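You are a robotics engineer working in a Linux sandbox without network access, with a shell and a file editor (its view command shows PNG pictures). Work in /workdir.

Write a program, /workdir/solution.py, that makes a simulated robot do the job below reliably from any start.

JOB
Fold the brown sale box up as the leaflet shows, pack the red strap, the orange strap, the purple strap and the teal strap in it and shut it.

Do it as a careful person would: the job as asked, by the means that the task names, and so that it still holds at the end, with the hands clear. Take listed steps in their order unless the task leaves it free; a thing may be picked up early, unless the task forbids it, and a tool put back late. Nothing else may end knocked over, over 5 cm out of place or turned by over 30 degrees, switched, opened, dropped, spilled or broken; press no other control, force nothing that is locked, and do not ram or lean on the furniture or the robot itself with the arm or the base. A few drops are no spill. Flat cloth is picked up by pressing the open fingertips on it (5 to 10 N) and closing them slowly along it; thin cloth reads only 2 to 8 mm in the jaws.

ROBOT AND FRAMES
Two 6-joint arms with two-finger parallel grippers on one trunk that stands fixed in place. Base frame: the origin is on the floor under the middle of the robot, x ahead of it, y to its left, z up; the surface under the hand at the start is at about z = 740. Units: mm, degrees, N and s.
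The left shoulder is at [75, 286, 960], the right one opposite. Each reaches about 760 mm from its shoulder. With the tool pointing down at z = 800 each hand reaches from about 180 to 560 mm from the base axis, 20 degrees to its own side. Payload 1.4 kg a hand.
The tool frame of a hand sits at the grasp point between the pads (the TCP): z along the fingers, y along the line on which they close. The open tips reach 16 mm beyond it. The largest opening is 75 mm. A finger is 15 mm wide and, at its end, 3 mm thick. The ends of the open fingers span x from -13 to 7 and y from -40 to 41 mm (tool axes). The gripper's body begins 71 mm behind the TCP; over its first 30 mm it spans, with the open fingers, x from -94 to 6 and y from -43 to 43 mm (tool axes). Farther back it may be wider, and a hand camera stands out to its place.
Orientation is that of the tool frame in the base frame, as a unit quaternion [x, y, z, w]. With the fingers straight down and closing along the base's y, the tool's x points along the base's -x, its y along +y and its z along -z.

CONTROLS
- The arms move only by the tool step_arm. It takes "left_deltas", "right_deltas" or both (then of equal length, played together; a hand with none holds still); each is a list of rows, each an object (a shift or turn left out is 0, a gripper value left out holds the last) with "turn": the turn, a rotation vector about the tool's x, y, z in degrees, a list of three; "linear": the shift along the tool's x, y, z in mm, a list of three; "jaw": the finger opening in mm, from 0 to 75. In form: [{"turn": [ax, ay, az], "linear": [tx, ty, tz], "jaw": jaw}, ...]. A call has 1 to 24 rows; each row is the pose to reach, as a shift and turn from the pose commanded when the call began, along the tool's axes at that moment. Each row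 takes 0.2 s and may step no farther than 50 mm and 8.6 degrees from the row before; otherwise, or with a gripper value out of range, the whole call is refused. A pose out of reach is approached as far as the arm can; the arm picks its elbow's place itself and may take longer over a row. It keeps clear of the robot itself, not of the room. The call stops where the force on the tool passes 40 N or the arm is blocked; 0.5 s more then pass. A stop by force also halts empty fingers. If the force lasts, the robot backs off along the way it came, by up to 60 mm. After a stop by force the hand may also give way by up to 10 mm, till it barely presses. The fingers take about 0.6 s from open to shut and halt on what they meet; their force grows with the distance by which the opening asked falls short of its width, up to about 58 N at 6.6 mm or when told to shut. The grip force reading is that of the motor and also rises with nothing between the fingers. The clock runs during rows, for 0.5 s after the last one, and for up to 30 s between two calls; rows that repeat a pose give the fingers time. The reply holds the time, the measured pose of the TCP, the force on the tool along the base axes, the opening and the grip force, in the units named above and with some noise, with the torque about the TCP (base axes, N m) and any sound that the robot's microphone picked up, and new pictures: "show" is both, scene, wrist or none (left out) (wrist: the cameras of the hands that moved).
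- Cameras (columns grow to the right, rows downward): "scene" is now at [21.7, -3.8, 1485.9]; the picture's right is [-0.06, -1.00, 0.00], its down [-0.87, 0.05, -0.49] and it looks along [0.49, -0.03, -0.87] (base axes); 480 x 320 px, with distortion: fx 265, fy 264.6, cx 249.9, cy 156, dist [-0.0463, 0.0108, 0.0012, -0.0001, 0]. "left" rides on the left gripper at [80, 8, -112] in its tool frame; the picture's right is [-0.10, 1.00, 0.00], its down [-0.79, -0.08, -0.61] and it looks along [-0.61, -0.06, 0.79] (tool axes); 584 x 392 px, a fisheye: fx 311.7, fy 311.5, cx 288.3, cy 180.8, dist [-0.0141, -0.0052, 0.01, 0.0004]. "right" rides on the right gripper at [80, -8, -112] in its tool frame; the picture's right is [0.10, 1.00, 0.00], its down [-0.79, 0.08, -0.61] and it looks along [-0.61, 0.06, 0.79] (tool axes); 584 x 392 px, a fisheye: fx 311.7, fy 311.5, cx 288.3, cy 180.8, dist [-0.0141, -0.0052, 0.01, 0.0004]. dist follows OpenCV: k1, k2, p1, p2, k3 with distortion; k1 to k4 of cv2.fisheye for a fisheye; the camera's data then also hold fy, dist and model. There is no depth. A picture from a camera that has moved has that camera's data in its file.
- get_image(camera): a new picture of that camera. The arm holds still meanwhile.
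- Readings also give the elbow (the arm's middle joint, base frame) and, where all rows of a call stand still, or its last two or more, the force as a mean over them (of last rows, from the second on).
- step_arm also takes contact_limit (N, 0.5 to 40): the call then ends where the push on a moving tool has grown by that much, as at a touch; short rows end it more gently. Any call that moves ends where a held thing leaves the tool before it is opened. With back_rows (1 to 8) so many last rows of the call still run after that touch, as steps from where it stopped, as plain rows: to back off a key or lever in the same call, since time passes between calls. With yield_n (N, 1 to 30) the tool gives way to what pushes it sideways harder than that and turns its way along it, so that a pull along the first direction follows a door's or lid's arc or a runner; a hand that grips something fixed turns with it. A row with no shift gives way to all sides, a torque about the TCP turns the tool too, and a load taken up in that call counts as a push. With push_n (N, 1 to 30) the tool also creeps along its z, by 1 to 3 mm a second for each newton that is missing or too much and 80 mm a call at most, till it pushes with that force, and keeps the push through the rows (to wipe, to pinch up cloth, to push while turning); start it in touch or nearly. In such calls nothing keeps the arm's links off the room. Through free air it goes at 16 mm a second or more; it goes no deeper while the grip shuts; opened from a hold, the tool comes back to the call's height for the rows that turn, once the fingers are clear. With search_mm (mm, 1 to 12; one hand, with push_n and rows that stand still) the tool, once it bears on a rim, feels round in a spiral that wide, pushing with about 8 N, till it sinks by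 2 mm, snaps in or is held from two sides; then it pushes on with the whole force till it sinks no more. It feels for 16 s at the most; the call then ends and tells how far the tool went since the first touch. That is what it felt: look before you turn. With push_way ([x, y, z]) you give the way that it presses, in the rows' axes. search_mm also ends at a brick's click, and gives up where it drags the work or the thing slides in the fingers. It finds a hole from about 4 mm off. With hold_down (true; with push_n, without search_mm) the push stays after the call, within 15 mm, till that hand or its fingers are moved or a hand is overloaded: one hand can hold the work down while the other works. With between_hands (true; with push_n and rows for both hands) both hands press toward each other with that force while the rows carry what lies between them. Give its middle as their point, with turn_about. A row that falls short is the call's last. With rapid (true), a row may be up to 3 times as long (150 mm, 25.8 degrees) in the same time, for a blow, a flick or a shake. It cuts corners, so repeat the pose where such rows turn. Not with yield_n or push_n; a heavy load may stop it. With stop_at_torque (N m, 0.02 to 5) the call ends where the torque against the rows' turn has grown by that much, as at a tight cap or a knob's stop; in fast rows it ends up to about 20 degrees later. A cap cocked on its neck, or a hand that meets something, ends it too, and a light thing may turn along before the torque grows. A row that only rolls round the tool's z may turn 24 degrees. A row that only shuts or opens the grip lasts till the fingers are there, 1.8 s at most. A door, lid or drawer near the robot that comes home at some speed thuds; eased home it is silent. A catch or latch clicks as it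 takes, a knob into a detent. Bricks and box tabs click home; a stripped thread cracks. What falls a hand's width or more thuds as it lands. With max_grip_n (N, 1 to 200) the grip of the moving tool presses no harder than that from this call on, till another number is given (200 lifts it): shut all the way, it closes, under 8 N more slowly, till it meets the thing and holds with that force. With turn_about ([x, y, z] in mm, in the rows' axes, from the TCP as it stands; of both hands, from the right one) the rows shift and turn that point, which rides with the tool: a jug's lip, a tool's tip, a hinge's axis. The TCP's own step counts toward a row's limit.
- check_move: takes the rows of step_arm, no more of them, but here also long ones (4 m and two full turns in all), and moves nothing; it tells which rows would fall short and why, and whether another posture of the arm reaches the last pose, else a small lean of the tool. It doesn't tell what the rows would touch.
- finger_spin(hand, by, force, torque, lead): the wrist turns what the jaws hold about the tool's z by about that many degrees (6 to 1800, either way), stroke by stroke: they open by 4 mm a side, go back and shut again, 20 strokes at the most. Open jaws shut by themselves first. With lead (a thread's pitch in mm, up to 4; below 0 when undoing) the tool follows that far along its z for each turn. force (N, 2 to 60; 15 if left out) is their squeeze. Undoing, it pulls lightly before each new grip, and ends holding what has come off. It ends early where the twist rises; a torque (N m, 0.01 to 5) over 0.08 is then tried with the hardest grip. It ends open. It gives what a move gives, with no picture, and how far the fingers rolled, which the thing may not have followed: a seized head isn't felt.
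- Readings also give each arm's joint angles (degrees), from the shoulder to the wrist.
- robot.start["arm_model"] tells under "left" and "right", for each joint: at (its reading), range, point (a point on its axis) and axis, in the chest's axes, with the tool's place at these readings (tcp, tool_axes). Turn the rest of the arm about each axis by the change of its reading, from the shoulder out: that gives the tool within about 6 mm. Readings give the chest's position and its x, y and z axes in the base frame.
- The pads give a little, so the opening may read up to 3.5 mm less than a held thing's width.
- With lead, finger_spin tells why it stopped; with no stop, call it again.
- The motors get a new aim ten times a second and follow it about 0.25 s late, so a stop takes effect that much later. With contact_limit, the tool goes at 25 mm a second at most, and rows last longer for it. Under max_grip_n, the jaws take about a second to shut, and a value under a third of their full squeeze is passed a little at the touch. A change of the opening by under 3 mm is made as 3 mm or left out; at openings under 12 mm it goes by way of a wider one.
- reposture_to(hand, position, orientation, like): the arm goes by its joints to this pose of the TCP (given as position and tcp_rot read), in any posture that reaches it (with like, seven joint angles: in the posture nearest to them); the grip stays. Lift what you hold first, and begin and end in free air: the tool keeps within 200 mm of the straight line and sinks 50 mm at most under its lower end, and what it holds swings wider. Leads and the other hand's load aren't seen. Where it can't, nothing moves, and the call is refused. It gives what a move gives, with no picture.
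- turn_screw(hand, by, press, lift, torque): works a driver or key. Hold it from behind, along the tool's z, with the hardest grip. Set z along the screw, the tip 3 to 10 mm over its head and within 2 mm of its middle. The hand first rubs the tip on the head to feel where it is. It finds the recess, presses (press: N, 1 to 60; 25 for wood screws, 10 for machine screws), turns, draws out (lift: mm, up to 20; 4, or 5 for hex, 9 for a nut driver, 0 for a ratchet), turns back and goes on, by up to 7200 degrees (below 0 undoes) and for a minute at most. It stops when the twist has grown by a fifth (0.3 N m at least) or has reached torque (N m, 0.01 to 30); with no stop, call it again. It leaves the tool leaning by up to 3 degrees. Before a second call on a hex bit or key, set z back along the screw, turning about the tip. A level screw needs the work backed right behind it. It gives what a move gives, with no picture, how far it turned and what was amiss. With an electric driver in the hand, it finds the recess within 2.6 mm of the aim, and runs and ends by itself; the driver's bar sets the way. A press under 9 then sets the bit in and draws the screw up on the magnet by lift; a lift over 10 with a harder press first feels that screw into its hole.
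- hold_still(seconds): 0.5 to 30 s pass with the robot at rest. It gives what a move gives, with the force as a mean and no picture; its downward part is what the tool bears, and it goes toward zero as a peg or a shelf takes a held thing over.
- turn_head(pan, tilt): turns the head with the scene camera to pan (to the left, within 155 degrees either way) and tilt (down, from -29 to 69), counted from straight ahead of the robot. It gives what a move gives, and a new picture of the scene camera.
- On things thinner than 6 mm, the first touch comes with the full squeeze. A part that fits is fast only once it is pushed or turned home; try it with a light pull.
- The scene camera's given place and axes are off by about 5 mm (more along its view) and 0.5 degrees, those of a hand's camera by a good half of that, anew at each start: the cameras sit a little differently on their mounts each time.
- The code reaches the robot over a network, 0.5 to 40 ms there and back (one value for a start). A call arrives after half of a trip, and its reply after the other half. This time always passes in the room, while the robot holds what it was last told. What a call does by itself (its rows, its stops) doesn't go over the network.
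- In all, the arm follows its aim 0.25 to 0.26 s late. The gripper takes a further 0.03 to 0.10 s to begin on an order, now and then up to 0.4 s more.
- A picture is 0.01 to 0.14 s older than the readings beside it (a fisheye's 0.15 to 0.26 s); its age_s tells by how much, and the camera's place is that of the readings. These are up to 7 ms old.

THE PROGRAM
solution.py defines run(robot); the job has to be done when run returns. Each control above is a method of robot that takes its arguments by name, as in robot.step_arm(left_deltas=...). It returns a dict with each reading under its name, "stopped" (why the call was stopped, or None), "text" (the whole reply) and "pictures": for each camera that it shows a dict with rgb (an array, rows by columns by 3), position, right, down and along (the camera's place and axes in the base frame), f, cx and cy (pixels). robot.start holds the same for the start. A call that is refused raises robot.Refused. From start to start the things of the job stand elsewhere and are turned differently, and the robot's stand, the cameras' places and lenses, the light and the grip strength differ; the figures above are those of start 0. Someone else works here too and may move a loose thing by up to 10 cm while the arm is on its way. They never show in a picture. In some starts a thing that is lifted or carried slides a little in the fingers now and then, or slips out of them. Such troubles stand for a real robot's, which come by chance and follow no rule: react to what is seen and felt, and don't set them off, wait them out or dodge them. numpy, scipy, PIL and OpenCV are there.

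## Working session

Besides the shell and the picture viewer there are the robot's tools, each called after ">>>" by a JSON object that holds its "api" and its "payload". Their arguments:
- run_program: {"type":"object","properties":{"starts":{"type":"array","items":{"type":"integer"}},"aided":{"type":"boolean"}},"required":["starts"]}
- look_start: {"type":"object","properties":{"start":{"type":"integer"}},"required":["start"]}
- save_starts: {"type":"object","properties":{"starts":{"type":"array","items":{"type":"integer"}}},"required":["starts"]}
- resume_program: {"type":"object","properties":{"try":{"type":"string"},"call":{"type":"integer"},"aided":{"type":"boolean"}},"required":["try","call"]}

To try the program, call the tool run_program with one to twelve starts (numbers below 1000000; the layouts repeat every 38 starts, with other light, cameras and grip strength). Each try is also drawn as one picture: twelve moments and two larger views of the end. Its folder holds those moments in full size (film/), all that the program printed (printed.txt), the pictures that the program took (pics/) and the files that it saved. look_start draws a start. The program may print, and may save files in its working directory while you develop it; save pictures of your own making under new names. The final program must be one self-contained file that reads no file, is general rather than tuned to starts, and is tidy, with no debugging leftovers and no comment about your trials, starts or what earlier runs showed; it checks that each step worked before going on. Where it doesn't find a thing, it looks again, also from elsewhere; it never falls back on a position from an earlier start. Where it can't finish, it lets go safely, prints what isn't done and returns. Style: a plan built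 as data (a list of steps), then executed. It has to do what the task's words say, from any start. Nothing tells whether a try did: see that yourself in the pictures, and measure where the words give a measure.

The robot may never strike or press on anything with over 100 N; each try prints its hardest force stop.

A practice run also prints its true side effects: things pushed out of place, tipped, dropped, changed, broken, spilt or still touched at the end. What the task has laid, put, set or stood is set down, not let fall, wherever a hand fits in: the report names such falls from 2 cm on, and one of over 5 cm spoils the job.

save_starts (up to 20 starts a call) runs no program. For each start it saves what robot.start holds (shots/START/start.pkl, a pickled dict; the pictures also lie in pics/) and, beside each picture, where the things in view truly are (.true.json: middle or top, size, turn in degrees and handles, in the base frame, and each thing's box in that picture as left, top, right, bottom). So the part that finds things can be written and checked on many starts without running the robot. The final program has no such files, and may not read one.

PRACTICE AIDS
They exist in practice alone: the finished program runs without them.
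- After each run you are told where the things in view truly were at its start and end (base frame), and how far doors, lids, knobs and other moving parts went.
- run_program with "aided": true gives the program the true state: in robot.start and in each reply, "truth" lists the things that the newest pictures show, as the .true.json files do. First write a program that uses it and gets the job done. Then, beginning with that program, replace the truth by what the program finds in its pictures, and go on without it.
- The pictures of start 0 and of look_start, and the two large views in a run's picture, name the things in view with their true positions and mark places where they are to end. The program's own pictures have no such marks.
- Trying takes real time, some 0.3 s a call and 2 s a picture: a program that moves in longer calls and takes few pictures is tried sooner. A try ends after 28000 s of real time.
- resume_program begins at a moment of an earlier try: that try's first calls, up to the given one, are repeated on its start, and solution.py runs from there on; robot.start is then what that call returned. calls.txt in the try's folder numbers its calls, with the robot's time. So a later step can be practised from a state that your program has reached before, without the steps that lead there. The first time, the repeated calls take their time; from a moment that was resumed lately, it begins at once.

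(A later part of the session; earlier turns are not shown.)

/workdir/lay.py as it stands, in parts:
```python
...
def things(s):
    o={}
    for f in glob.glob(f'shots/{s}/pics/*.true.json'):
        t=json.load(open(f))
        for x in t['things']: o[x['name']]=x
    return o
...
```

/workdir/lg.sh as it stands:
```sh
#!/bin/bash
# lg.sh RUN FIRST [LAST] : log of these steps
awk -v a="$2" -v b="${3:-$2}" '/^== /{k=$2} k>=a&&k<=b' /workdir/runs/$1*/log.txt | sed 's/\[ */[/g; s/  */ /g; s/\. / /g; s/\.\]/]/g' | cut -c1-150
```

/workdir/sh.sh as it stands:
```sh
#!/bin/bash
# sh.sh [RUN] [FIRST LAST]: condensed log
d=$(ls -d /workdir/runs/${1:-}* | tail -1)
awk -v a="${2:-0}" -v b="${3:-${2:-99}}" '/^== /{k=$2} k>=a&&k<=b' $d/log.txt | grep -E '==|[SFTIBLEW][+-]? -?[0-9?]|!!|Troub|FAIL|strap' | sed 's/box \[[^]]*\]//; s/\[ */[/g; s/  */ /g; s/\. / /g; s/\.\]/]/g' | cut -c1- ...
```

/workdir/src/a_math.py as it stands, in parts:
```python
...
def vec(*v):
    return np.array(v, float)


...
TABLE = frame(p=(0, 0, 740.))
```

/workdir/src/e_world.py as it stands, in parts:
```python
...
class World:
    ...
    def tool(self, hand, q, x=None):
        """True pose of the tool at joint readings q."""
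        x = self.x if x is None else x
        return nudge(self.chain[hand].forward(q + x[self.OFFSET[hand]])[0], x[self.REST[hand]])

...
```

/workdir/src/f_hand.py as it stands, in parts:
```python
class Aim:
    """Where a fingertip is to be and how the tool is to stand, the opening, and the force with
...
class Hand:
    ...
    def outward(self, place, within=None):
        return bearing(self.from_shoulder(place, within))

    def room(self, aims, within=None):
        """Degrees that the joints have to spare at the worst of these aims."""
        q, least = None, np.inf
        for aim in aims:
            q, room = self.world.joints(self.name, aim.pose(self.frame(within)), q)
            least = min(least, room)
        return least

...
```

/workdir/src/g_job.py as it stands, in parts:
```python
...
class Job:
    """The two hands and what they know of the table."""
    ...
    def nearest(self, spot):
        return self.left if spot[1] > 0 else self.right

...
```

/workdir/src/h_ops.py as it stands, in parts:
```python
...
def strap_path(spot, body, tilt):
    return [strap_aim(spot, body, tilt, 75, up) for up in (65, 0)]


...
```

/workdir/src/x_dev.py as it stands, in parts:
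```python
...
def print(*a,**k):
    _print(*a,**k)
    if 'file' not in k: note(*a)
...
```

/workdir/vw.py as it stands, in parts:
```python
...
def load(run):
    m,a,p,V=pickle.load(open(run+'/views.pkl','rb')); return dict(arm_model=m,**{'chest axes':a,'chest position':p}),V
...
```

```bash
cd /workdir; ./sh.sh 108_start9 1 5 | cut -c1-110 | head -70; echo; ./lg.sh 108_start9 12 | head -50
```

```text
== 1 move the straps out of the way | call 26 t47 edge 307.0 end 430.0 work [397 -120 0]
 strap red l [357 171] ([350.0, 180.0, 750.0], 0)
 strap red l [477.7 280.9] ([470.0, 289.0, 750.0], 0)
 strap purple r [368.8 -453.9] ([374.0, -441.0, 750.0], 0)
 strap purple r [371.4 -452.1] ([374.0, -441.0, 750.0], 0)
 strap purple r [368.8 -403.2] ([369.0, -394.0, 750.0], 0)
 strap purple r [368.5 -404.5] ([369.0, -394.0, 750.0], 0)
 strap purple r [459.3 -400.9] ([459.0, -390.0, 750.0], 0)
 strap teal r [613.8 -473.5] ([610.0, -456.0, 750.0], 0)
Trouble in "move the straps out of the way": the teal strap is not in the fingers
 strap teal s None ([519.0, -488.0, 750.0], 0)
 strap teal l [496.5 -465.7] ([519.0, -488.0, 750.0], 0)
 strap purple r [458.3 -403.2] ([459.0, -390.0, 750.0], 0)
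 strap purple r [435 -401.8] ([434.0, -391.0, 750.0], 0)
 strap purple r [434.6 -401.8] ([434.0, -391.0, 750.0], 0)
 strap purple r [431.4 -400.5] ([431.0, -389.0, 750.0], 0)
== 2 slide the blank within reach | call 110 t191 
== 3 fold the far side up | call 120 t210 
 136 r d[-3.2 -2.8 -6.8] F[4 -2 22] w48 g7 S+ 49
 137 r d[3 -3.5 -3 ] F[-0 -0 -1] w75 g0 S+ 22
 v14 r 0.98/0.98 err [5.8 -13.8 -1.1] S+ 23(22) 
 146 r d[1.6 -2.6 -5.1] F[7 -0 22] w45 g8 S+ 78
 147 r d[1.2 -1.7 -2.2] F[-8 -2 -1] w75 g0 S+ 38
 v15 r 0.98/0.99 err [6.6 -14.5 -1.2] S+ 40(38) 
 157 r d[2.5 3.8 -2.3] F[1 1 24] w59 g4 S+ 48
 158 r d[-3.3 -1.4 -6.8] F[1 2 25] w14 g7 FE+ -4 BE+ -4 S+ 137
 159 r d[-4.2 -0.2 -6.6] F[1 0 27] w14 g5 FE+ -7 BE+ -7
 160 r d[1 -3.1 -0.7] F[-7 -2 -0] w75 g0 FE+ -0 BE+ -0 S+ 75
 v16 r 0.99/0.90 err [7.9 -14.4 -1.1] S+ 77(75) 
 164 r d[3.6 -1.6 0.2] F[8 3 7] w0 g45 FE+ -4 BE+ -4 S+ 138
 165 r d[-1.1 -2.2 -4.2] F[6 0 20] w0 g45 FE+ -19 BE+ -20 S+ 146
 166 r d[3.4 -1.2 2.1] F[-3 0 0] w75 g0 FE+ -6 BE+ -6 S+ 83
 v17 r 0.98/0.98 err [6.2 -14.3 -1.1] S+ 83(83) FE+ -5(-6) BE+ -5(-6) 
 170 r d[2.8 -2.2 0.9] F[9 1 6] w0 g42 FE+ -9 BE+ -10 S+ 141
 171 r d[-2 -2.6 -5.1] F[4 -1 26] w0 g42 FE+ -27 BE+ -28 S+ 149
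 172 r d[1.4 -1.3 1.7] F[-5 -2 0] w75 g0 FE+ -10 BE+ -10 S+ 86
 v18 r 0.98/0.99 err [5.7 -14.3 -1.1] S+ 86(86) FE+ -11(-10) BE+ -9(-10) 
== 4 fold the near side up | call 173 t328 
 182 r d[4.6 3.2 -1.8] F[-4 -1 27] w54 g0 S- 7
 v20 r 1.00/1.00 err [5.3 -9.8 -1.2] S- 5(7) 
 191 r d[-1.2 2.6 -2 ] F[-4 -1 27] w54 g8 S- 64
 192 r d[0.6 -1.5 -2.6] F[2 3 0] w75 g0 S- 30
 v21 r 1.00/1.00 err [5.8 -9.9 -1.1] S- 29(30) 
 203 r d[3.3 2.7 -2.1] F[-3 -1 27] w42 g0 S- 97
 204 r d[-0.4 -1.1 0.1] F[2 1 -1] w75 g0 S- 48
 v22 r 1.00/1.00 err [5.6 -9.8 -1.1] S- 47(48) 
 214 r d[-4.4 -1.3 -3.8] F[-2 1 27] w60 g1 S- 60
 215 r d[-2.2 1.2 -1.7] F[3 1 25] w20 g7 BE- -10 S- 140 FE- -10
 216 r d[-4.3 0.6 -2 ] F[-1 1 26] w18 g8 BE- -16 S- 142 FE- -16
 217 r d[-1.6 -1.5 0.4] F[2 1 -1] w75 g0 BE- -0 S- 78 FE- -1
 v23 r 0.97/0.94 err [3.6 -11.7 -1.1] S- 76(78) 
 221 r d[-2.4 0.3 3.5] F[-9 -1 6] w0 g45 BE- -5 S- 138 FE- -5
 222 r d[-1.8 1.4 -0.7] F[-6 1 25] w0 g45 BE- -25 S- 148 FE- -25
 223 r d[-1.7 -2.6 -0.8] F[3 1 -0] w75 g0 BE- -9 S- 85 FE- -9
 v24 r 1.00/1.00 err [4.3 -11.5 -1 ] S- 82(85) FE- -8(-9) BE- -9(-9) 
 227 r d[-2.4 -0.9 1.6] F[-8 -2 5] w0 g38 BE- -13 S- 142 FE- -13
 228 r d[-2.8 0.1 -2.5] F[-5 -1 28] w0 g38 BE- -33 S- 150 FE- -33
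 229 r d[1.8 -0.8 -0.2] F[2 2 -0] w75 g0 BE- -14 S- 88 FE- -14
 v25 r 1.00/1.00 err [4.7 -10.8 -1.1] S- 84(88) FE- ?(-14) BE- -14(-14) 
 233 r d[-1.2 -1.9 1.4] F[-8 -1 5] w0 g38 BE- -18 S- 144 FE- -18
 234 r d[-1.7 -0.9 -3 ] F[-6 0 28] w0 g38 BE- -40 S- 152 FE- -40
 235 r d[1.3 -0.7 0.7] F[2 2 -1] w75 g0 BE- -18 S- 89 FE- -18
 v26 r 1.00/0.99 err [5 -11.2 -1 ] S- 85(89) FE- ?(-18) BE- -17(-18) 
 239 r d[0.1 -1.9 1.6] F[-8 -1 6] w0 g34 BE- -21 S- 145 FE- -21
 240 r d[-0.1 -0.8 -3.7] F[-5 -1 28] w0 g34 BE- -47 S- 154 FE- -46
 241 r d[0.8 -3 -0.6] F[1 0 -2] w75 g0 BE- -23 S- 91 FE- -23
 v27 r 0.97/0.97 err [3.8 -11.1 -1 ] S- 87(91) FE- ?(-23) BE- -22(-23) 
== 5 crease the top of the front wall | call 242 t490 
 v28 r 0.89/0.91 err [2.6 -12.7 -1.2] FE- -24(-23) 
 252 r d[2.6 0.3 0.8] F[-2 0 29] w54 g6 I 45 T 8

== 12 roll the front wall over the ears and lock it | call 308 t657 
 v42 l 0.86 box [405.5 -118.9 -2.5] err [4.5 -11.9 -0.5] | off: T 18(-0) I 0(19)
 314 l d[-6.8 6.3 -3.5] F[-4 2 25] w75 g0 
 v43 r 0.91 box [402.7 -116.7 -2.6] err [1.7 -9.7 -0.6] | off: T 18(-0) I 0(19)
 319 r d[-0.1 -5.9 -2.2] F[4 -2 -0] w0 g11 I 33 T 8 F 79
 320 r d[-1.6 2.6 1.2] F[0 -2 5] w50 g1 I 42 T 12 F 90 FE+ 90
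 321 r d[-1 1.5 1.8] F[2 -2 3] w50 g0 I 52 T 16
 322 r d[-0.7 -0.5 -2.2] F[0 -0 2] w45 g1 I 76
 323 r d[-0.3 -2.8 -1.4] F[-2 -1 2] w41 g0 I 93
 324 r d[-1.3 -0.7 -4.3] F[-3 -0 3] w37 g0 I 111 F 89
 325 r d[-1.2 -0.8 -3.8] F[-3 -1 2] w34 g0 I 127 T 15
 326 r d[-1.2 1.8 -1.4] F[-3 -1 4] w27 g6 I 133 T 18 F 90
 327 r d[-0.9 3.4 -0.2] F[2 2 -2] w8 g44 I 122 T 57 S+ 89
 330 r d[-0.8 0.2 4.4] F[-4 -2 16] w8 g45 T 58
 331 r d[-0.5 3.3 -0.5] F[-5 1 -3] w8 g45 I 121
 334 r d[-0 -0.7 3.1] F[-0 -0 13] w9 g8 I 119 T 60
 338 r d[-0.3 -0.2 -0.2] F[1 -1 12] w9 g8 
 342 r d[-0.1 -0.7 -0.4] F[1 -0 13] w9 g8 
 343 r d[-0.6 2.5 1 ] F[-0 1 -3] w30 g2 I 111 T 50 F 89
 344 r d[-0.9 2.2 3 ] F[3 1 -1] w0 g40 I 72 T 34 F 52 FE+ 87 S+ 87
Trouble in "roll the front wall over the ears and lock it": the tabs of the inner wall did not click home
 v44 s 0.98/0.98 box [405.9 -119.3 -2.5] err [2.9 -11.3 -0.5] F 54(52) T 44(34) I 51(72) 
 v45 l 0.95 box [406.9 -120.7 -2.6] err [3.9 -12.7 -0.6] | off: T 47(34) I 55(72)
 354 l d[-5.6 5.4 -3.9] F[1 0 23] w75 g0 
 v46 r 0.81 box [407.4 -116.8 -2.5] err [4.4 -7.8 -0.5] | off: T 48(34) I 56(72)
 357 r d[-1.6 0.3 -2 ] F[1 -4 1] w49 g1 F 90 FE+ 90
 358 r d[-0.7 -3.1 -10.2] F[1 -2 1] w49 g0 F 68 FE+ 87
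 359 r d[-1.6 -4.3 -13.8] F[2 -2 -1] w48 g0 I 80 T 36 F 66
 360 r d[-1.1 -6.5 -10.5] F[-2 -1 1] w45 g1 I 83 F 72 FE+ 92 S+ 89
 361 r d[-0.9 -7.6 -5.9] F[-1 -1 1] w41 g0 I 88 F 75 S+ 91
 !! stop 362 stopped in row 5 (right hand): the held thing left the tool; the commanded 
 365 r d[-1.1 -6 -3.1] F[-1 -1 4] w36 g0 I 105 T 25 F 81 FE+ 89
 366 r d[-3.3 -2.8 -7.2] F[-3 -2 2] w34 g0 I 111 T 33 F 87
 367 r d[-2.8 -2.7 -6 ] F[-4 -2 2] w26 g1 I 124 F 89
 368 r d[-3.1 0.9 -4.3] F[1 2 -4] w8 g44 T 57
 369 r d[-3.5 -1.9 -4.5] F[-5 -3 -3] w8 g44 I 122
 371 r d[-2.7 -2.5 0.6] F[-3 -2 13] w8 g44 
 374 r d[-3.6 -2.1 -4.3] F[-4 -2 -4] w9 g9 I 120 T 59
 375 r d[-2.6 -2.3 0.7] F[0 -1 12] w9 g10 
 379 r d[-2.1 -2.8 0 ] F[-1 -2 12] w9 g7 
 383 r d[-1.8 -2.8 -0.4] F[0 -1 12] w9 g8 
 384 r d[-1.8 1.7 1.5] F[-1 0 0] w30 g0 I 110 T 49
 385 r d[-0.1 3.9 1.7] F[-0 -2 -1] w0 g40 I 73 T 34 F 52 FE+ 87 S+ 87
Trouble in "roll the front wall over the ears and lock it": the tabs of the inner wall did not click home
 v47 s 0.99/0.99 box [408.4 -120.6 -2.3] err [3.4 -10.6 -1.3] F 53(52) T 47(34) I 53(73) 
 v48 l 0.98 box [409.2 -121.3 -2.4] err [4.2 -11.3 -1.4] | off: T 49(34) I 55(73)
 397 l d[-5.6 6.6 -3.2] F[-4 3 24] w75 g0 
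 v49 r 0.83 box [409.2 -118.6 -2.4] err [4.2 -8.6 -0.4] | off: T 50(34) I 55(73)
 400 r d[-2.7 0.7 -1 ] F[-0 -3 1] w51 g1 F 90 FE+ 90
 401 r d[-3.3 -2.3 -9.9] F[2 -2 2] w50 g1 F 69 FE+ 87
```

```bash
cd /workdir; ./lg.sh 108_start10 12 | head -32; echo; ./lg.sh 106_start9 12 | head -32
```

```text
== 12 roll the front wall over the ears and lock it | call 234 t526 
 v40 r 1.00 box [391.8 29.1 -1.2] err [-9.2 -5.9 -1.2] | off: T 17(1) I 0(16)
 240 r d[-9 5.6 -6.8] F[0 -1 21] w75 g0 
 v41 l 0.93 box [389.2 29.6 -1 ] err [-11.8 -5.4 -1 ] | off: T 17(1) I 0(16)
 246 l d[1.8 -3.4 -2 ] F[4 -2 0] w0 g11 F 80 T 10 I 28
 247 l d[-1.6 4.1 0.6] F[0 -2 5] w50 g1 F 91 T 15 I 37 FE+ 91
 248 l d[-1.2 3.8 0.4] F[-1 -2 3] w50 g1 T 24 I 44
 249 l d[-1 2.1 -0.3] F[-1 -1 3] w45 g1 T 37 I 48 FE+ 92
 250 l d[-0.7 1.8 -2 ] F[-3 -0 5] w41 g1 T 55 FE+ 95
 251 l d[-1.2 0.5 -3.3] F[-4 -1 5] w36 g1 T 71 I 52 S+ 87
 252 l d[-0.9 1.7 -5.1] F[-3 -2 3] w33 g1 FE- 90 F 88 T 89 S+ 89 FE+ 90
 253 l d[-0.8 2.7 -3.3] F[-3 -1 2] w27 g1 T 93 I 64
 254 l d[0.6 6 -0.6] F[3 3 -1] w9 g42 F 90 T 72 I 108
 257 l d[-0.4 2.5 3.9] F[-0 -1 15] w9 g41 
 261 l d[-0.1 2.3 -0.4] F[1 1 10] w9 g7 T 79 I 102
 265 l d[-0.1 2.1 -2.5] F[-1 -1 10] w9 g8 
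 269 l d[-0.1 2 -3.1] F[1 0 10] w9 g8 
 270 l d[-2.4 1.7 -1.3] F[-2 -1 -2] w30 g0 I 100
Trouble in "roll the front wall over the ears and lock it": the tabs of the inner wall did not click home
 v42 s 0.98/0.99 box [392.2 27.8 -0.9] err [-9.8 -8.2 -0.9] F 90(90) T 42(79) I 40(100) 
 v43 r 1.00 box [390.2 31 -1.2] err [-11.8 -5 -1.2] | off: T 45(79) I 37(100)
 282 r d[-7.3 3.1 -5.1] F[0 -1 21] w75 g0 
 v44 l 0.80 box [391.3 27.8 -1 ] err [-10.7 -8.2 -1 ] | off: T 46(79) I 37(100)
 285 l d[-0.5 3.5 -0.2] F[-2 -3 2] w49 g1 
 286 l d[-4.5 1.4 -10.3] F[-1 -1 1] w50 g0 
 287 l d[-5.2 -1.6 -13.8] F[-1 -0 0] w50 g0 
 288 l d[-5.3 -7.5 -17 ] F[-0 -0 -1] w46 g0 
 289 l d[-4.6 -8.7 -15.9] F[-4 -1 1] w42 g0 
 290 l d[-4.8 -8 -15 ] F[-2 -1 -0] w38 g0 
 291 l d[-4 -6.7 -14.3] F[-4 -2 0] w34 g0 
 292 l d[-3.1 -3.4 -10.7] F[-6 -3 1] w27 g0 
 296 l d[-5.1 0.3 -0.5] F[-2 -1 13] w9 g42 

== 12 roll the front wall over the ears and lock it | call 330 t699 
 v47 l 0.88 box [400.2 -91.5 -1.6] err [6.2 -12.5 -0.6] 
 337 l d[-5.4 3.3 -1.9] F[-2 2 24] w75 g0 
 v48 r 0.81 box [397.2 -90 -1.7] err [2.2 -10 -0.7] 
 343 r d[-0.1 -6.1 -2.8] F[-0 -2 -1] w0 g11 I 10 T 25 F 79 FE+ 89
 344 r d[-2.6 2.6 -0 ] F[0 -2 5] w50 g1 I 14 T 36 F 90
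 345 r d[-2 2.4 0.1] F[4 -1 3] w50 g1 T 50
 346 r d[-1.5 1.2 -1.8] F[0 -2 2] w46 g1 T 69
 347 r d[-1.4 -0.2 -2.7] F[-2 -0 3] w42 g1 T 88
 348 r d[-1.8 -1.1 -0.3] F[-3 -1 6] w35 g1 I 18 T 98
 349 r d[-0.8 1 -0.9] F[-3 -1 5] w33 g2 I 38
 350 r d[-1.1 2.3 1.2] F[-3 -2 6] w26 g1 I 56
 351 r d[0.2 5.2 4 ] F[8 5 -2] w9 g42 FE- 90 I 110 T 70
 354 r d[-0.9 1.9 8.5] F[-2 -1 18] w9 g40 T 72
 !! heard: click, click
 358 r d[0.2 0.9 3.4] F[-0 0 13] w9 g8 I 100 T 81
 361 r d[-1.2 -0 -1.6] F[0 -1 25] w0 g31 I 91 T 88
 v49 r 0.68/0.81 box [398.2 -90.2 -1.8] err [3.2 -10.2 -0.8] F 92(89) 
```

```bash
cd /workdir; for s in 10 23; do ./sh.sh 108_start$s 3 5 | grep -vE ' v[0-9]|w0 |w75' | cut -c1-100; done; ./lg.sh 108_start9 5; ./lg.sh 106_start9 5;  ./lg.sh 106_start10 5; ./lg.sh 106_start23 5;
```

```text
== 3 fold the far side up | call 52 t94 
 64 l d[-7.2 -0.3 -5.9] F[3 2 23] w49 g0 S+ 6
 72 l d[-0.4 -0.5 -6.1] F[7 -0 21] w46 g7 S+ 54
 84 l d[-4.1 -1.6 -6.2] F[2 0 23] w38 g0 S+ 103
 94 l d[-0.9 2.5 -4.7] F[3 0 23] w60 g1 S+ 60
 95 l d[-3.5 0.3 -8.3] F[3 1 22] w18 g7 BE+ -9 S+ 140 FE+ -9
 96 l d[-4.3 -0.1 -10.3] F[4 1 25] w18 g5 BE+ -13 S+ 141 FE+ -13
== 4 fold the near side up | call 104 t215 
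 113 l d[4.1 1 -5 ] F[-1 -0 26] w55 g0 S- 15
 124 l d[-5.4 -0.1 -5.3] F[-4 -2 26] w55 g6 S- 62
 134 l d[-2.5 -0.4 -5.5] F[-3 -1 26] w49 g0 S- 83
 145 l d[-3.2 0.9 -5.9] F[-1 1 25] w59 g3 S- 57
 146 l d[1.3 1.5 -5.8] F[-4 -1 26] w34 g0 S- 113
 147 l d[-1.1 1 -5.9] F[-2 1 25] w20 g5 BE- -4 FE- -4 S- 136
== 5 crease the top of the front wall | call 167 t360 
 177 l d[0.9 -0.3 -0.9] F[-2 -3 28] w58 g5 T 13 I 41
== 3 fold the far side up | call 92 t160 
 !! stop 108 stopped in row 16 (right hand): the held thing left the tool; the commanded
 111 r d[-0.7 -2.7 -6.3] F[4 -0 21] w48 g0 S+ 22
 123 r d[-0.1 -2.5 -7.7] F[4 -2 23] w47 g8 S+ 82
 134 r d[0.5 2.8 -3.1] F[2 -0 25] w59 g4 S+ 52
 135 r d[-3.6 -2 -9.7] F[1 3 23] w16 g6 BE+ -6 S+ 138 FE+ -6
 !! stop 136 stopped in row 1 (right hand): the held thing left the tool; the commanded 
 139 r d[-1.3 -2.3 -9.3] F[5 -1 23] w15 g0 box-6+0-1° BE+ -1 S+ 131 FE+ -1
== 4 fold the near side up | call 153 t286 
 162 r d[-3.6 1.8 -0.1] F[-1 1 24] w55 g7 S- 55
 !! stop 163 stopped in row 1 (right hand): the held thing left the tool; the commanded 
 176 r d[0.6 2.2 -0.7] F[-3 -1 28] w46 g0 S- 89
 187 r d[-1.3 0.9 -1.9] F[-2 -1 25] w59 g2 S- 59
 188 r d[-2 1.9 -0.5] F[0 1 26] w19 g6 BE- -9 S- 139 FE- -10
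 189 r d[-1.8 1.5 -0.9] F[-3 0 29] w19 g6 BE- -11 FE- -11
 190 r d[-0.6 -0.5 -0.3] F[4 1 -0] w74 g0 BE- 0 S- 77 FE- 0
== 5 crease the top of the front wall | call 203 t397 
 213 r d[1.2 1.1 1.1] F[2 1 26] w61 g7 T 12 I 44
== 5 crease the top of the front wall | call 242 t490 
 v28 r 0.89/0.91 box [398.6 -119.7 -0.2] err [2.6 -12.7 -1.2] FE- -24(-23) 
 250 r d[1.5 -4.7 -1.8] F[-1 3 30] w74 g0 
 251 r d[1.8 -6.9 -1.6] F[-0 0 31] w67 g16 box+0-3+0° 
 252 r d[2.6 0.3 0.8] F[-2 0 29] w54 g6 I 45 T 8
 253 r d[2.9 -1.3 -3.1] F[-2 1 -0] w75 g0 I 19 T 1
 v29 r 0.98/0.88 box [397.9 -119.5 -0.1] err [1.9 -11.5 -1.1] T 18(1) | off: I 0(19)
== 5 crease the top of the front wall | call 235 t470 
 v30 r 0.90/0.91 box [395 -96.7 -0.7] err [5 -10.7 -0.7] FE- -19(-17) 
 242 r d[1.2 -3 -0.9] F[-2 3 23] w75 g0 
 243 r d[1.4 -5.5 -0.7] F[0 -1 23] w67 g13 box+0-3+0° 
 244 r d[0.9 -0.1 1.2] F[-3 -1 20] w50 g0 T 4
 v31 r 0.99/0.90 box [394.8 -98.4 -0.7] err [3.8 -10.4 -0.7] T 3(4) 
 251 r d[0.5 -3.4 -1.3] F[-3 2 23] w74 g0 
 252 r d[0.9 -6.4 -1.2] F[0 -1 23] w66 g14 box+1-3+0° 
 253 r d[1.8 -6.1 0.8] F[0 -1 18] w51 g0 box+2+7-1° I 3 T 2 F -2
 254 r d[0.1 -2.4 -3.3] F[-0 1 0] w75 g0 box+2+7-1° T 7 F -1
 v32 r 0.98/0.90 box [397.1 -91.5 -1.4] err [4.1 -10.5 -0.4] T 9(7) 
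 259 r d[-1.6 -3.5 -1.7] F[0 4 22] w75 g0 
 260 r d[-1.5 -4.8 -1.7] F[-0 -0 22] w70 g12 
 261 r d[0.3 -3.4 0.2] F[-3 -3 20] w56 g1 I 16 T 32
 262 r d[1.4 -1.6 -0.2] F[2 1 -1] w75 g0 I 2 T 10
 v33 r 1.00/0.91 box [398 -89.7 -1.6] err [4 -10.7 -0.6] T 12(10) 
 271 r d[3.4 -3.4 -1.6] F[0 1 23] w75 g0 
 272 r d[3 -4.3 -1.7] F[-0 -1 22] w67 g12 box+0-3+0° 
 273 r d[0.7 -3.7 0.3] F[-2 -2 20] w54 g5 I 17 T 36
 274 r d[2.8 -0.5 -2.1] F[3 1 -1] w75 g0 I 3 T 13
 v34 r 0.98/0.90 box [398.2 -89.7 -1.5] err [4.2 -10.7 -0.5] T 15(13) 
== 5 crease the top of the front wall | call 223 t450 
 v35 l 0.89/0.90 box [405.3 96.3 -0 ] err [-7.7 -4.7 -1 ] FE- -19(-18) 
 231 l d[-4.5 -3.9 -2.4] F[-1 5 23] w74 g0 
 232 l d[-4.4 -5.9 -2.1] F[-1 1 23] w69 g12 
 233 l d[1.1 -1.2 0.4] F[-3 -2 20] w54 g0 
 v36 l 1.00/0.90 box [405.1 96.2 -0.1] err [-7.9 -5.8 -1.1] T -0(0) 
 238 l d[0.2 -3.3 -2.7] F[1 6 24] w74 g0 
 239 l d[0.4 -5.9 -2.5] F[0 0 22] w67 g12 
 240 l d[1.6 -1.2 -0 ] F[-3 -3 19] w52 g0 
 v37 l 0.99/0.90 box [405.8 97.6 0.5] err [-8.2 -6.4 -1.5] T -0(0) 
 246 l d[3.4 -2.6 -2.7] F[1 7 22] w74 g0 
 247 l d[3.5 -4.7 -2.7] F[0 1 23] w69 g11 
 248 l d[1 -1.1 -0.3] F[-1 -2 19] w53 g0 T 4
 v38 l 0.99/0.89 box [406.1 98.8 0.4] err [-8.9 -6.2 -1.6] T 2(4) 
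 255 l d[-2.7 -3.3 -3 ] F[-1 4 23] w74 g0 
 256 l d[-2.6 -5 -2.9] F[-2 -0 22] w70 g14 
 257 l d[1.5 -2.6 -0.5] F[0 0 19] w55 g0 
 v39 l 0.99/0.94 box [406.7 97.7 0.5] err [-8.3 -6.3 -1.5] T 4(5) 
 263 l d[-1.7 -3.4 -3.2] F[0 4 21] w74 g0 
 264 l d[-1.6 -5.3 -3.2] F[-0 1 21] w70 g12 
 265 l d[1.3 -2.2 -0.4] F[-2 -1 19] w54 g0 T 7
 v40 l 1.00/0.95 box [407 96.3 0.5] err [-9 -5.7 -1.5] T 6(7) 
 272 l d[-1.5 -3.7 -3.4] F[-1 4 23] w74 g0 
 273 l d[-1.5 -4.9 -3.3] F[-2 0 22] w71 g14 
 274 l d[0.9 -2.3 -0.7] F[-2 -2 20] w57 g0 box+0-3+0° T 30 I 13
 275 l d[1.9 -0.8 -1.8] F[4 0 -1] w75 g0 box+0-3+0° T 9 I -1
 v41 l 1.00/0.95 box [407.6 93.4 0.6] err [-8.4 -5.6 -1.4] T 8(9) 
 280 l d[-1 -3.9 -3.2] F[-1 4 23] w74 g0 
 281 l d[-0.9 -5.7 -3.1] F[-2 0 22] w70 g12 
 282 l d[1 -2.5 -0.8] F[-1 -2 20] w57 g0 T 34 I 13
 283 l d[2.8 -1.7 -1.3] F[3 1 -0] w75 g0 T 12 I -1
 v42 l 1.00/0.94 box [407.8 92 0.7] err [-8.2 -6 -1.3] T 11(12) 
 292 l d[-0.6 -3.6 -3.2] F[2 4 22] w74 g0 
 293 l d[-0.7 -4.6 -3.1] F[0 -0 22] w70 g14 
 294 l d[1 -4.5 -0.9] F[-2 -2 19] w58 g0 box+1-3+0° 
 v43 l 1.00/0.94 box [408.2 89.3 0.8] err [-8.8 -5.7 -1.2] T 12(13) 
 303 l d[1.5 -3.7 -3.2] F[3 2 23] w75 g0 
 304 l d[1.5 -5.6 -3 ] F[-1 -0 21] w66 g13 box+0+3+1° T 13
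 305 l d[1.8 -4.9 -0.9] F[-2 -1 18] w55 g0 T 15
 v44 l 1.00/0.93 box [409.1 88.8 1.1] err [-8.9 -6.2 -1.9] T 15(15) 
== 5 crease the top of the front wall | call 212 t421 
 v30 r 0.87/0.89 box [397.8 -94.1 -1 ] err [-3.2 4.9 1 ] FE- -14(-13) 
 220 r d[1.3 -2.9 -0.6] F[-1 5 24] w74 g0 
 221 r d[1.4 -5.5 -0.5] F[-2 -1 23] w68 g13 box+1-3-1° 
 !! stop 222 stopped in row 20 (right hand): the held thing left the tool; the commanded
 225 r d[1.8 -4.7 1.5] F[-1 -3 20] w52 g0 T 10
 v31 r 0.99/0.89 box [399 -92.1 -1.6] err [-3 5.9 1.4] T 10(10) 
 234 r d[0.2 -3 -0.8] F[-2 4 22] w74 g0 
 235 r d[-0.1 -3.6 -0.9] F[-0 -1 23] w71 g14 
 236 r d[0.3 -2.4 1 ] F[-3 -4 20] w59 g2 T 35 I 15
 237 r d[1.5 -1.1 0.1] F[4 0 -1] w75 g0 T 12 I 1
 v32 r 0.98/0.90 box [399.2 -90.4 -1.6] err [-2.8 6.6 1.4] T 12(12) 
```

```bash
cd /workdir; grep -c heard runs/108_start10/log.txt; sed -n '254,262p' runs/108_start10/calls.txt | cut -c1-220; ls runs/108_start10 runs/108_start10/film | head -50; python3 - <<'P'
from lay import things
import numpy as np
for s in range(38):
    T=things(s); o=[]
    for c in ('red','orange','purple','teal'):
        t=T.get(c+' strap')
        if t:
            p=np.array(t['centre'][:2]); d=np.linalg.norm(p-(60,300*np.sign(p[1])))
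            if d>590: o.append((c,*map(int,p),int(d)))
        else: o.append((c,None))
    if o: print(s,o)
P
```

```text
1
254 565.7 s step_arm
255 567.5 s step_arm
256 569.2 s step_arm
257 571.0 s step_arm
258 573.9 s step_arm
259 575.6 s step_arm
260 577.4 s step_arm
261 579.1 s step_arm
262 582.1 s step_arm
runs/108_start10:
calls.txt
film
film.png
log.txt
pics
printed.txt
s00.pkl
s01.pkl
s02.pkl
s03.pkl
s04.pkl
s05.pkl
s06.pkl
s07.pkl
s08.pkl
s09.pkl
s10.pkl
s11.pkl
s12.pkl
solution.py
views.pkl

runs/108_start10/film:
00_0s.png
01_11s.png
02_46s.png
03_98s.png
04_148s.png
05_219s.png
06_310s.png
07_431s.png
08_569s.png
09_682s.png
10_773s.png
11_842s.png
12 [('red', 664, 323, 604)]
18 [('red', 649, 359, 591)]
20 [('orange', 757, 245, 699)]
21 [('purple', 674, -304, 614)]
24 [('red', 723, 442, 678)]
31 [('orange', 696, 256, 637)]
```

```bash
cd /workdir; grep heard runs/108_start10/log.txt; ./lg.sh 108_start24 0 1 | tail -22; cat src/b_kin.py; cat > t8.py <<'P'
from vw import *
from lay import things
np.set_printoptions(precision=0,suppress=True,linewidth=200)
for s,c in ((20,'orange'),(24,'red'),(31,'orange'),(21,'purple')):
    st=pickle.load(open(f'shots/{s}/start.pkl','rb'))
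    class R: start=st
    job=Job(R); p=vec(*things(s)[c+' strap']['centre'][:2],0); h=job.nearest(p); b=h.outward(p,TABLE)
    print(s,p,[(t,[round(h.room([a],TABLE)) for a in strap_path(p,b,t)]) for t in (24,32,39,46,52,58,64)])
    print('   drag',[(t,round(h.room([Aim(p+20*Z,tool(b+90,b,t),0)],TABLE)),round(h.room([Aim(p+20*Z,tool(b-90,b,t),0)],TABLE))) for t in (39,46,52,58,64,70)])
P
python3 t8.py
```

```text
   !! heard: click, click
== 0 find the box and the straps | call 0 t0 
 v0 s 0.99 box [505.7 36.4 -10.6] err [18.7 -8.6 0.4] 
 strap red s [742.3 433.9] ([723.0, 442.0, 750.0], 0)
 strap orange s [578.8 448.4] ([560.0, 458.0, 750.0], 0)
 strap purple s [482.7 -211.2] ([464.0, -203.0, 750.0], 0)
 strap teal s [637.6 -382.4] ([616.0, -372.0, 750.0], 0)
 v1 l 0.97 box [511.3 34.2 -10.8] err [24.3 -10.8 0.2] 
 v2 l 0.99 box [511.2 38.4 -11.1] err [24.2 -6.6 -0.1] 
 v3 l 0.99 box [509.5 39 -10.9] err [22.5 -6 0.1] 
 v4 r 0.96 box [500 30.1 -12.2] err [13 -14.9 -1.2] 
 v5 r 0.97 box [498 29.5 -12.5] err [11 -15.5 -1.5] 
 v6 r 0.90 box [497.3 27.9 -12.6] err [10.3 -17.1 -1.6] 
== 1 move the straps out of the way | call 23 t41 edge 370.0 end 517.0 work [455 -90 0]
Trouble in "move the straps out of the way": the left hand does not reach that far
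 v7 s 0.99 box [497.7 27.8 -12.4] err [10.7 -17.2 -1.4] 
Trouble in "move the straps out of the way": the left hand does not reach that far
 v8 s 0.99 box [497.9 27.7 -12.4] err [10.9 -17.3 -1.4] 
Trouble in "move the straps out of the way": the left hand does not reach that far
 v9 s 0.99 box [498 27.6 -12.4] err [11 -17.4 -1.4] 
Trouble in "move the straps out of the way": the left hand does not reach that far
FAILED 1 move the straps out of the way

class Chain:
    """Kinematics of one arm; angles in radians."""
    JOINTS = [0, 1, 3, 4, 5, 6]
    STRAIGHT = np.radians(14)

    def __init__(self, start, hand):
        model = start['arm_model'][hand]
        chest = frame(np.array(start['chest axes'], float).T, start['chest position'])
        pick = lambda key: np.array(model[key], float)[self.JOINTS]
        self.at, self.limits = np.radians(pick('at')), np.radians(pick('range'))
        self.limits[2, 0] = self.STRAIGHT
        self.points, self.axes = apply(chest, pick('point')), unit(pick('axis') @ chest[:3, :3].T)
        self.home = chest @ frame(expm(logm(np.array(model['tool_axes'], float).T)), model['tcp'])

    def forward(self, q):
        """Tool pose, its Jacobian, and a point on each joint's axis."""
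        R, t, points, axes = np.eye(3), np.zeros(3), [], []
        for turn, point, axis in zip(expm(self.axes * (q - self.at)[:, None]), self.points, self.axes):
            points.append(R @ point + t)
            axes.append(R @ axis)
            t = t + R @ (point - turn @ point)
            R = R @ turn
        T, points, axes = frame(R, t) @ self.home, np.array(points), np.array(axes)
        return T, np.r_[np.cross(axes, T[:3, 3] - points).T, axes.T], points

    def solve(self, T, q=None, offset=np.zeros(6), firm=200):
        """Joint angles for T, and the degrees left to the nearest limit (below 0: out of reach).  Out of
        reach, the tool leans the more to get to its place, the less firm its turn is."""
        q = np.radians([0, 20, 80, 50, 90, 0.]) if q is None else q.copy()
        weight, elbow = vec(1, 1, 1, firm, firm, firm), np.eye(6)[2]
        least_squares = lambda J, e: np.linalg.solve(J.T @ J + 25 * np.eye(6), J.T @ e)
        for _ in range(30):
            now, J, _ = self.forward(q)
            e, J = gap(T, now) * weight, J * weight[:, None]
            step, left = least_squares(J, e), elbow * (self.STRAIGHT + offset - q)
            if step[2] < left[2]:
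                step = left + least_squares(J * (1 - elbow), e - J @ left)
            if np.linalg.norm(J @ step) < .05:
                break
            q += step * min(1, .45 / np.abs(step).max())
        room = np.degrees(np.minimum(q - offset - self.limits[:, 0], self.limits[:, 1] - q + offset).min())
        return q, room - np.linalg.norm(e)
20 [757. 245.   0.] [(24, [-71, -68]), (32, [-50, -46]), (39, [-31, -28]), (46, [-12, -10]), (52, [15, 18]), (58, [35, 35]), (64, [46, 43])]
   drag [(39, -2, -2), (46, 31, 31), (52, 31, 31), (58, 31, 31), (64, 30, 30), (70, 30, 30)]
24 [723. 442.   0.] [(24, [-58, -53]), (32, [-36, -32]), (39, [-17, -13]), (46, [12, 19]), (52, [36, 37]), (58, [48, 47]), (64, [57, 48])]
   drag [(39, 30, 30), (46, 31, 31), (52, 31, 31), (58, 31, 31), (64, 30, 30), (70, 30, 30)]
31 [696. 256.   0.] [(24, [-32, -27]), (32, [-10, -5]), (39, [27, 32]), (46, [47, 49]), (52, [58, 55]), (58, [64, 56]), (64, [63, 55])]
   drag [(39, 32, 32), (46, 32, 32), (52, 31, 31), (58, 31, 31), (64, 30, 30), (70, 30, 30)]
21 [ 674. -304.    0.] [(24, [-17, -12]), (32, [20, 28]), (39, [44, 48]), (46, [59, 57]), (52, [68, 59]), (58, [69, 60]), (64, [59, 50])]
   drag [(39, 32, 32), (46, 32, 32), (52, 31, 31), (58, 31, 31), (64, 31, 31), (70, 30, 30)]
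```

```bash
cd /workdir; grep -B3 -A3 heard runs/108_start10/log.txt | cut -c1-120; ./lg.sh 108_start23 12 | head -22; grep -n -B2 -A4 heard runs/106_start0/log.txt runs/106_start23/log.txt | cut -c1-140
```

```text
  v49 r 1.00 box [392.4  30.4  -1.5] err [-10.6  -5.6  -1.5]  | off: T 46(79) I 38(100)
    360 r d[-8.   2.9 -5.4] F[ 1. -2. 20.] w75 g0 
  v50 l 0.82 box [393.   28.2  -1.3] err [-10.   -7.8  -1.3]  | off: T 46(79) I 38(100) FE- 95(90)
   !! heard: click, click
    363 l d[-2.5  3.1 -1.3] F[ 1. -3. -0.] w52 g1 
    364 l d[ -3.7   3.  -11. ] F[ 0. -0.  1.] w50 g0 
    365 l d[ -5.5  -2.2 -15.3] F[-0. -1. -0.] w50 g0 
== 12 roll the front wall over the ears and lock it | call 268 t560 
 v42 l 0.80 box [390.7 -95.7 -1.7] err [-5.3 5.3 1.3] | off: T 18(2) I 0(18)
 275 l d[-8.1 5.4 -7.2] F[-1 1 21] w75 g0 
 v43 r 0.89 box [391.6 -93.3 -1.8] err [-4.4 7.7 1.2] | off: T 18(2) I 0(18)
 281 r d[0.6 -5.9 -2.6] F[4 -2 -0] w0 g43 F 79 T 10 I 31 FE+ 88
 282 r d[-0.5 3.7 1.1] F[1 -1 6] w49 g1 F 90 T 14 I 40 FE+ 90
 283 r d[-0.4 2.6 1.2] F[2 -2 3] w49 g0 T 19 I 49
 284 r d[-0.1 0.5 -1.4] F[-1 -1 3] w46 g1 T 21 I 68
 285 r d[-0.2 -1.8 -2.5] F[-2 -2 3] w41 g1 I 88
 286 r d[-0.6 -0.8 -5.4] F[-3 1 4] w37 g0 I 106
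 287 r d[-0.5 -0.6 -4.9] F[-4 -2 3] w35 g0 F 88 T 18 I 123
 288 r d[-0.4 0.9 -2.5] F[-2 -1 5] w27 g3 F 90 T 20 I 132
 289 r d[-0.4 3.2 -1.1] F[1 3 -3] w8 g42 T 57 I 122
 292 r d[-0.2 -0.3 3.8] F[-4 -0 15] w8 g42 
 294 r d[-1.2 0.5 -1.3] F[-3 -1 -2] w9 g18 T 59 I 121
 296 r d[-0.4 -0.2 -0.7] F[0 -1 12] w9 g7 T 60
 300 r d[-0.1 -0.3 -2 ] F[-1 -1 11] w9 g7 I 119
 304 r d[-0.1 -0.9 -2.4] F[-2 -1 12] w9 g7 
 305 r d[-0.4 3.5 -0 ] F[0 1 -2] w30 g1 F 89 T 48 I 110
 306 r d[-1.9 1.5 3 ] F[1 -0 -2] w0 g18 F 52 T 34 I 72 FE+ 87
Trouble in "roll the front wall over the ears and lock it": the tabs of the inner wall did not click home
 v44 s 0.99/0.98 box [392.8 -91.8 -1.9] err [-3.2 9.2 1.1] F 46(52) T 48(34) I 58(72) 
runs/106_start0/log.txt-163-    290 r d[-1.5  3.7  4.7] F[ 0.  1. -0.] w9 g41 I 104 T 77 F 90
runs/106_start0/log.txt-164-    293 r d[-1.8  0.   9.3] F[-1. -2. 17.] w9 g41 
runs/106_start0/log.txt:165:   !! heard: click, click
runs/106_start0/log.txt-166-    297 r d[-1.9  0.2 -1. ] F[ 0. -1. 11.] w9 g8 I 99 T 81
runs/106_start0/log.txt-167-    302 r d[-1.8  0.9 -2.7] F[ 1. -0. 25.] w0 g28 I 88 T 91
runs/106_start0/log.txt-168-  v47 r 0.67/0.79 box [400.7 -98.7  -0.9] err [-10.3   0.3   0.1] F 92(89)  
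runs/106_start0/log.txt-169-== 13 crease the flap | call 304 t666 
--
runs/106_start23/log.txt-159-    312 r d[-1.1  3.5  9.1] F[-3. -3. 18.] w18 g9 
runs/106_start23/log.txt-160-    313 r d[-0.3  3.2  4.3] F[-2.  1. -0.] w9 g49 S- 88 S+ 88 T 73 I 107
runs/106_start23/log.txt:161:   !! heard: click, click
runs/106_start23/log.txt-162-    316 r d[-0.7 -0.6  1.5] F[-1. -1. 11.] w9 g8 T 81 I 99
runs/106_start23/log.txt-163-    320 r d[-0.4 -0.5 -2.5] F[ 1. -0. 24.] w0 g26 T 90 I 89
runs/106_start23/log.txt-164-  v47 r 0.70/0.79 box [395.9 -87.3  -1.6] err [-7.1  9.7  1.4] F 89(89)  
runs/106_start23/log.txt-165-== 13 crease the flap | call 322 t673 
```

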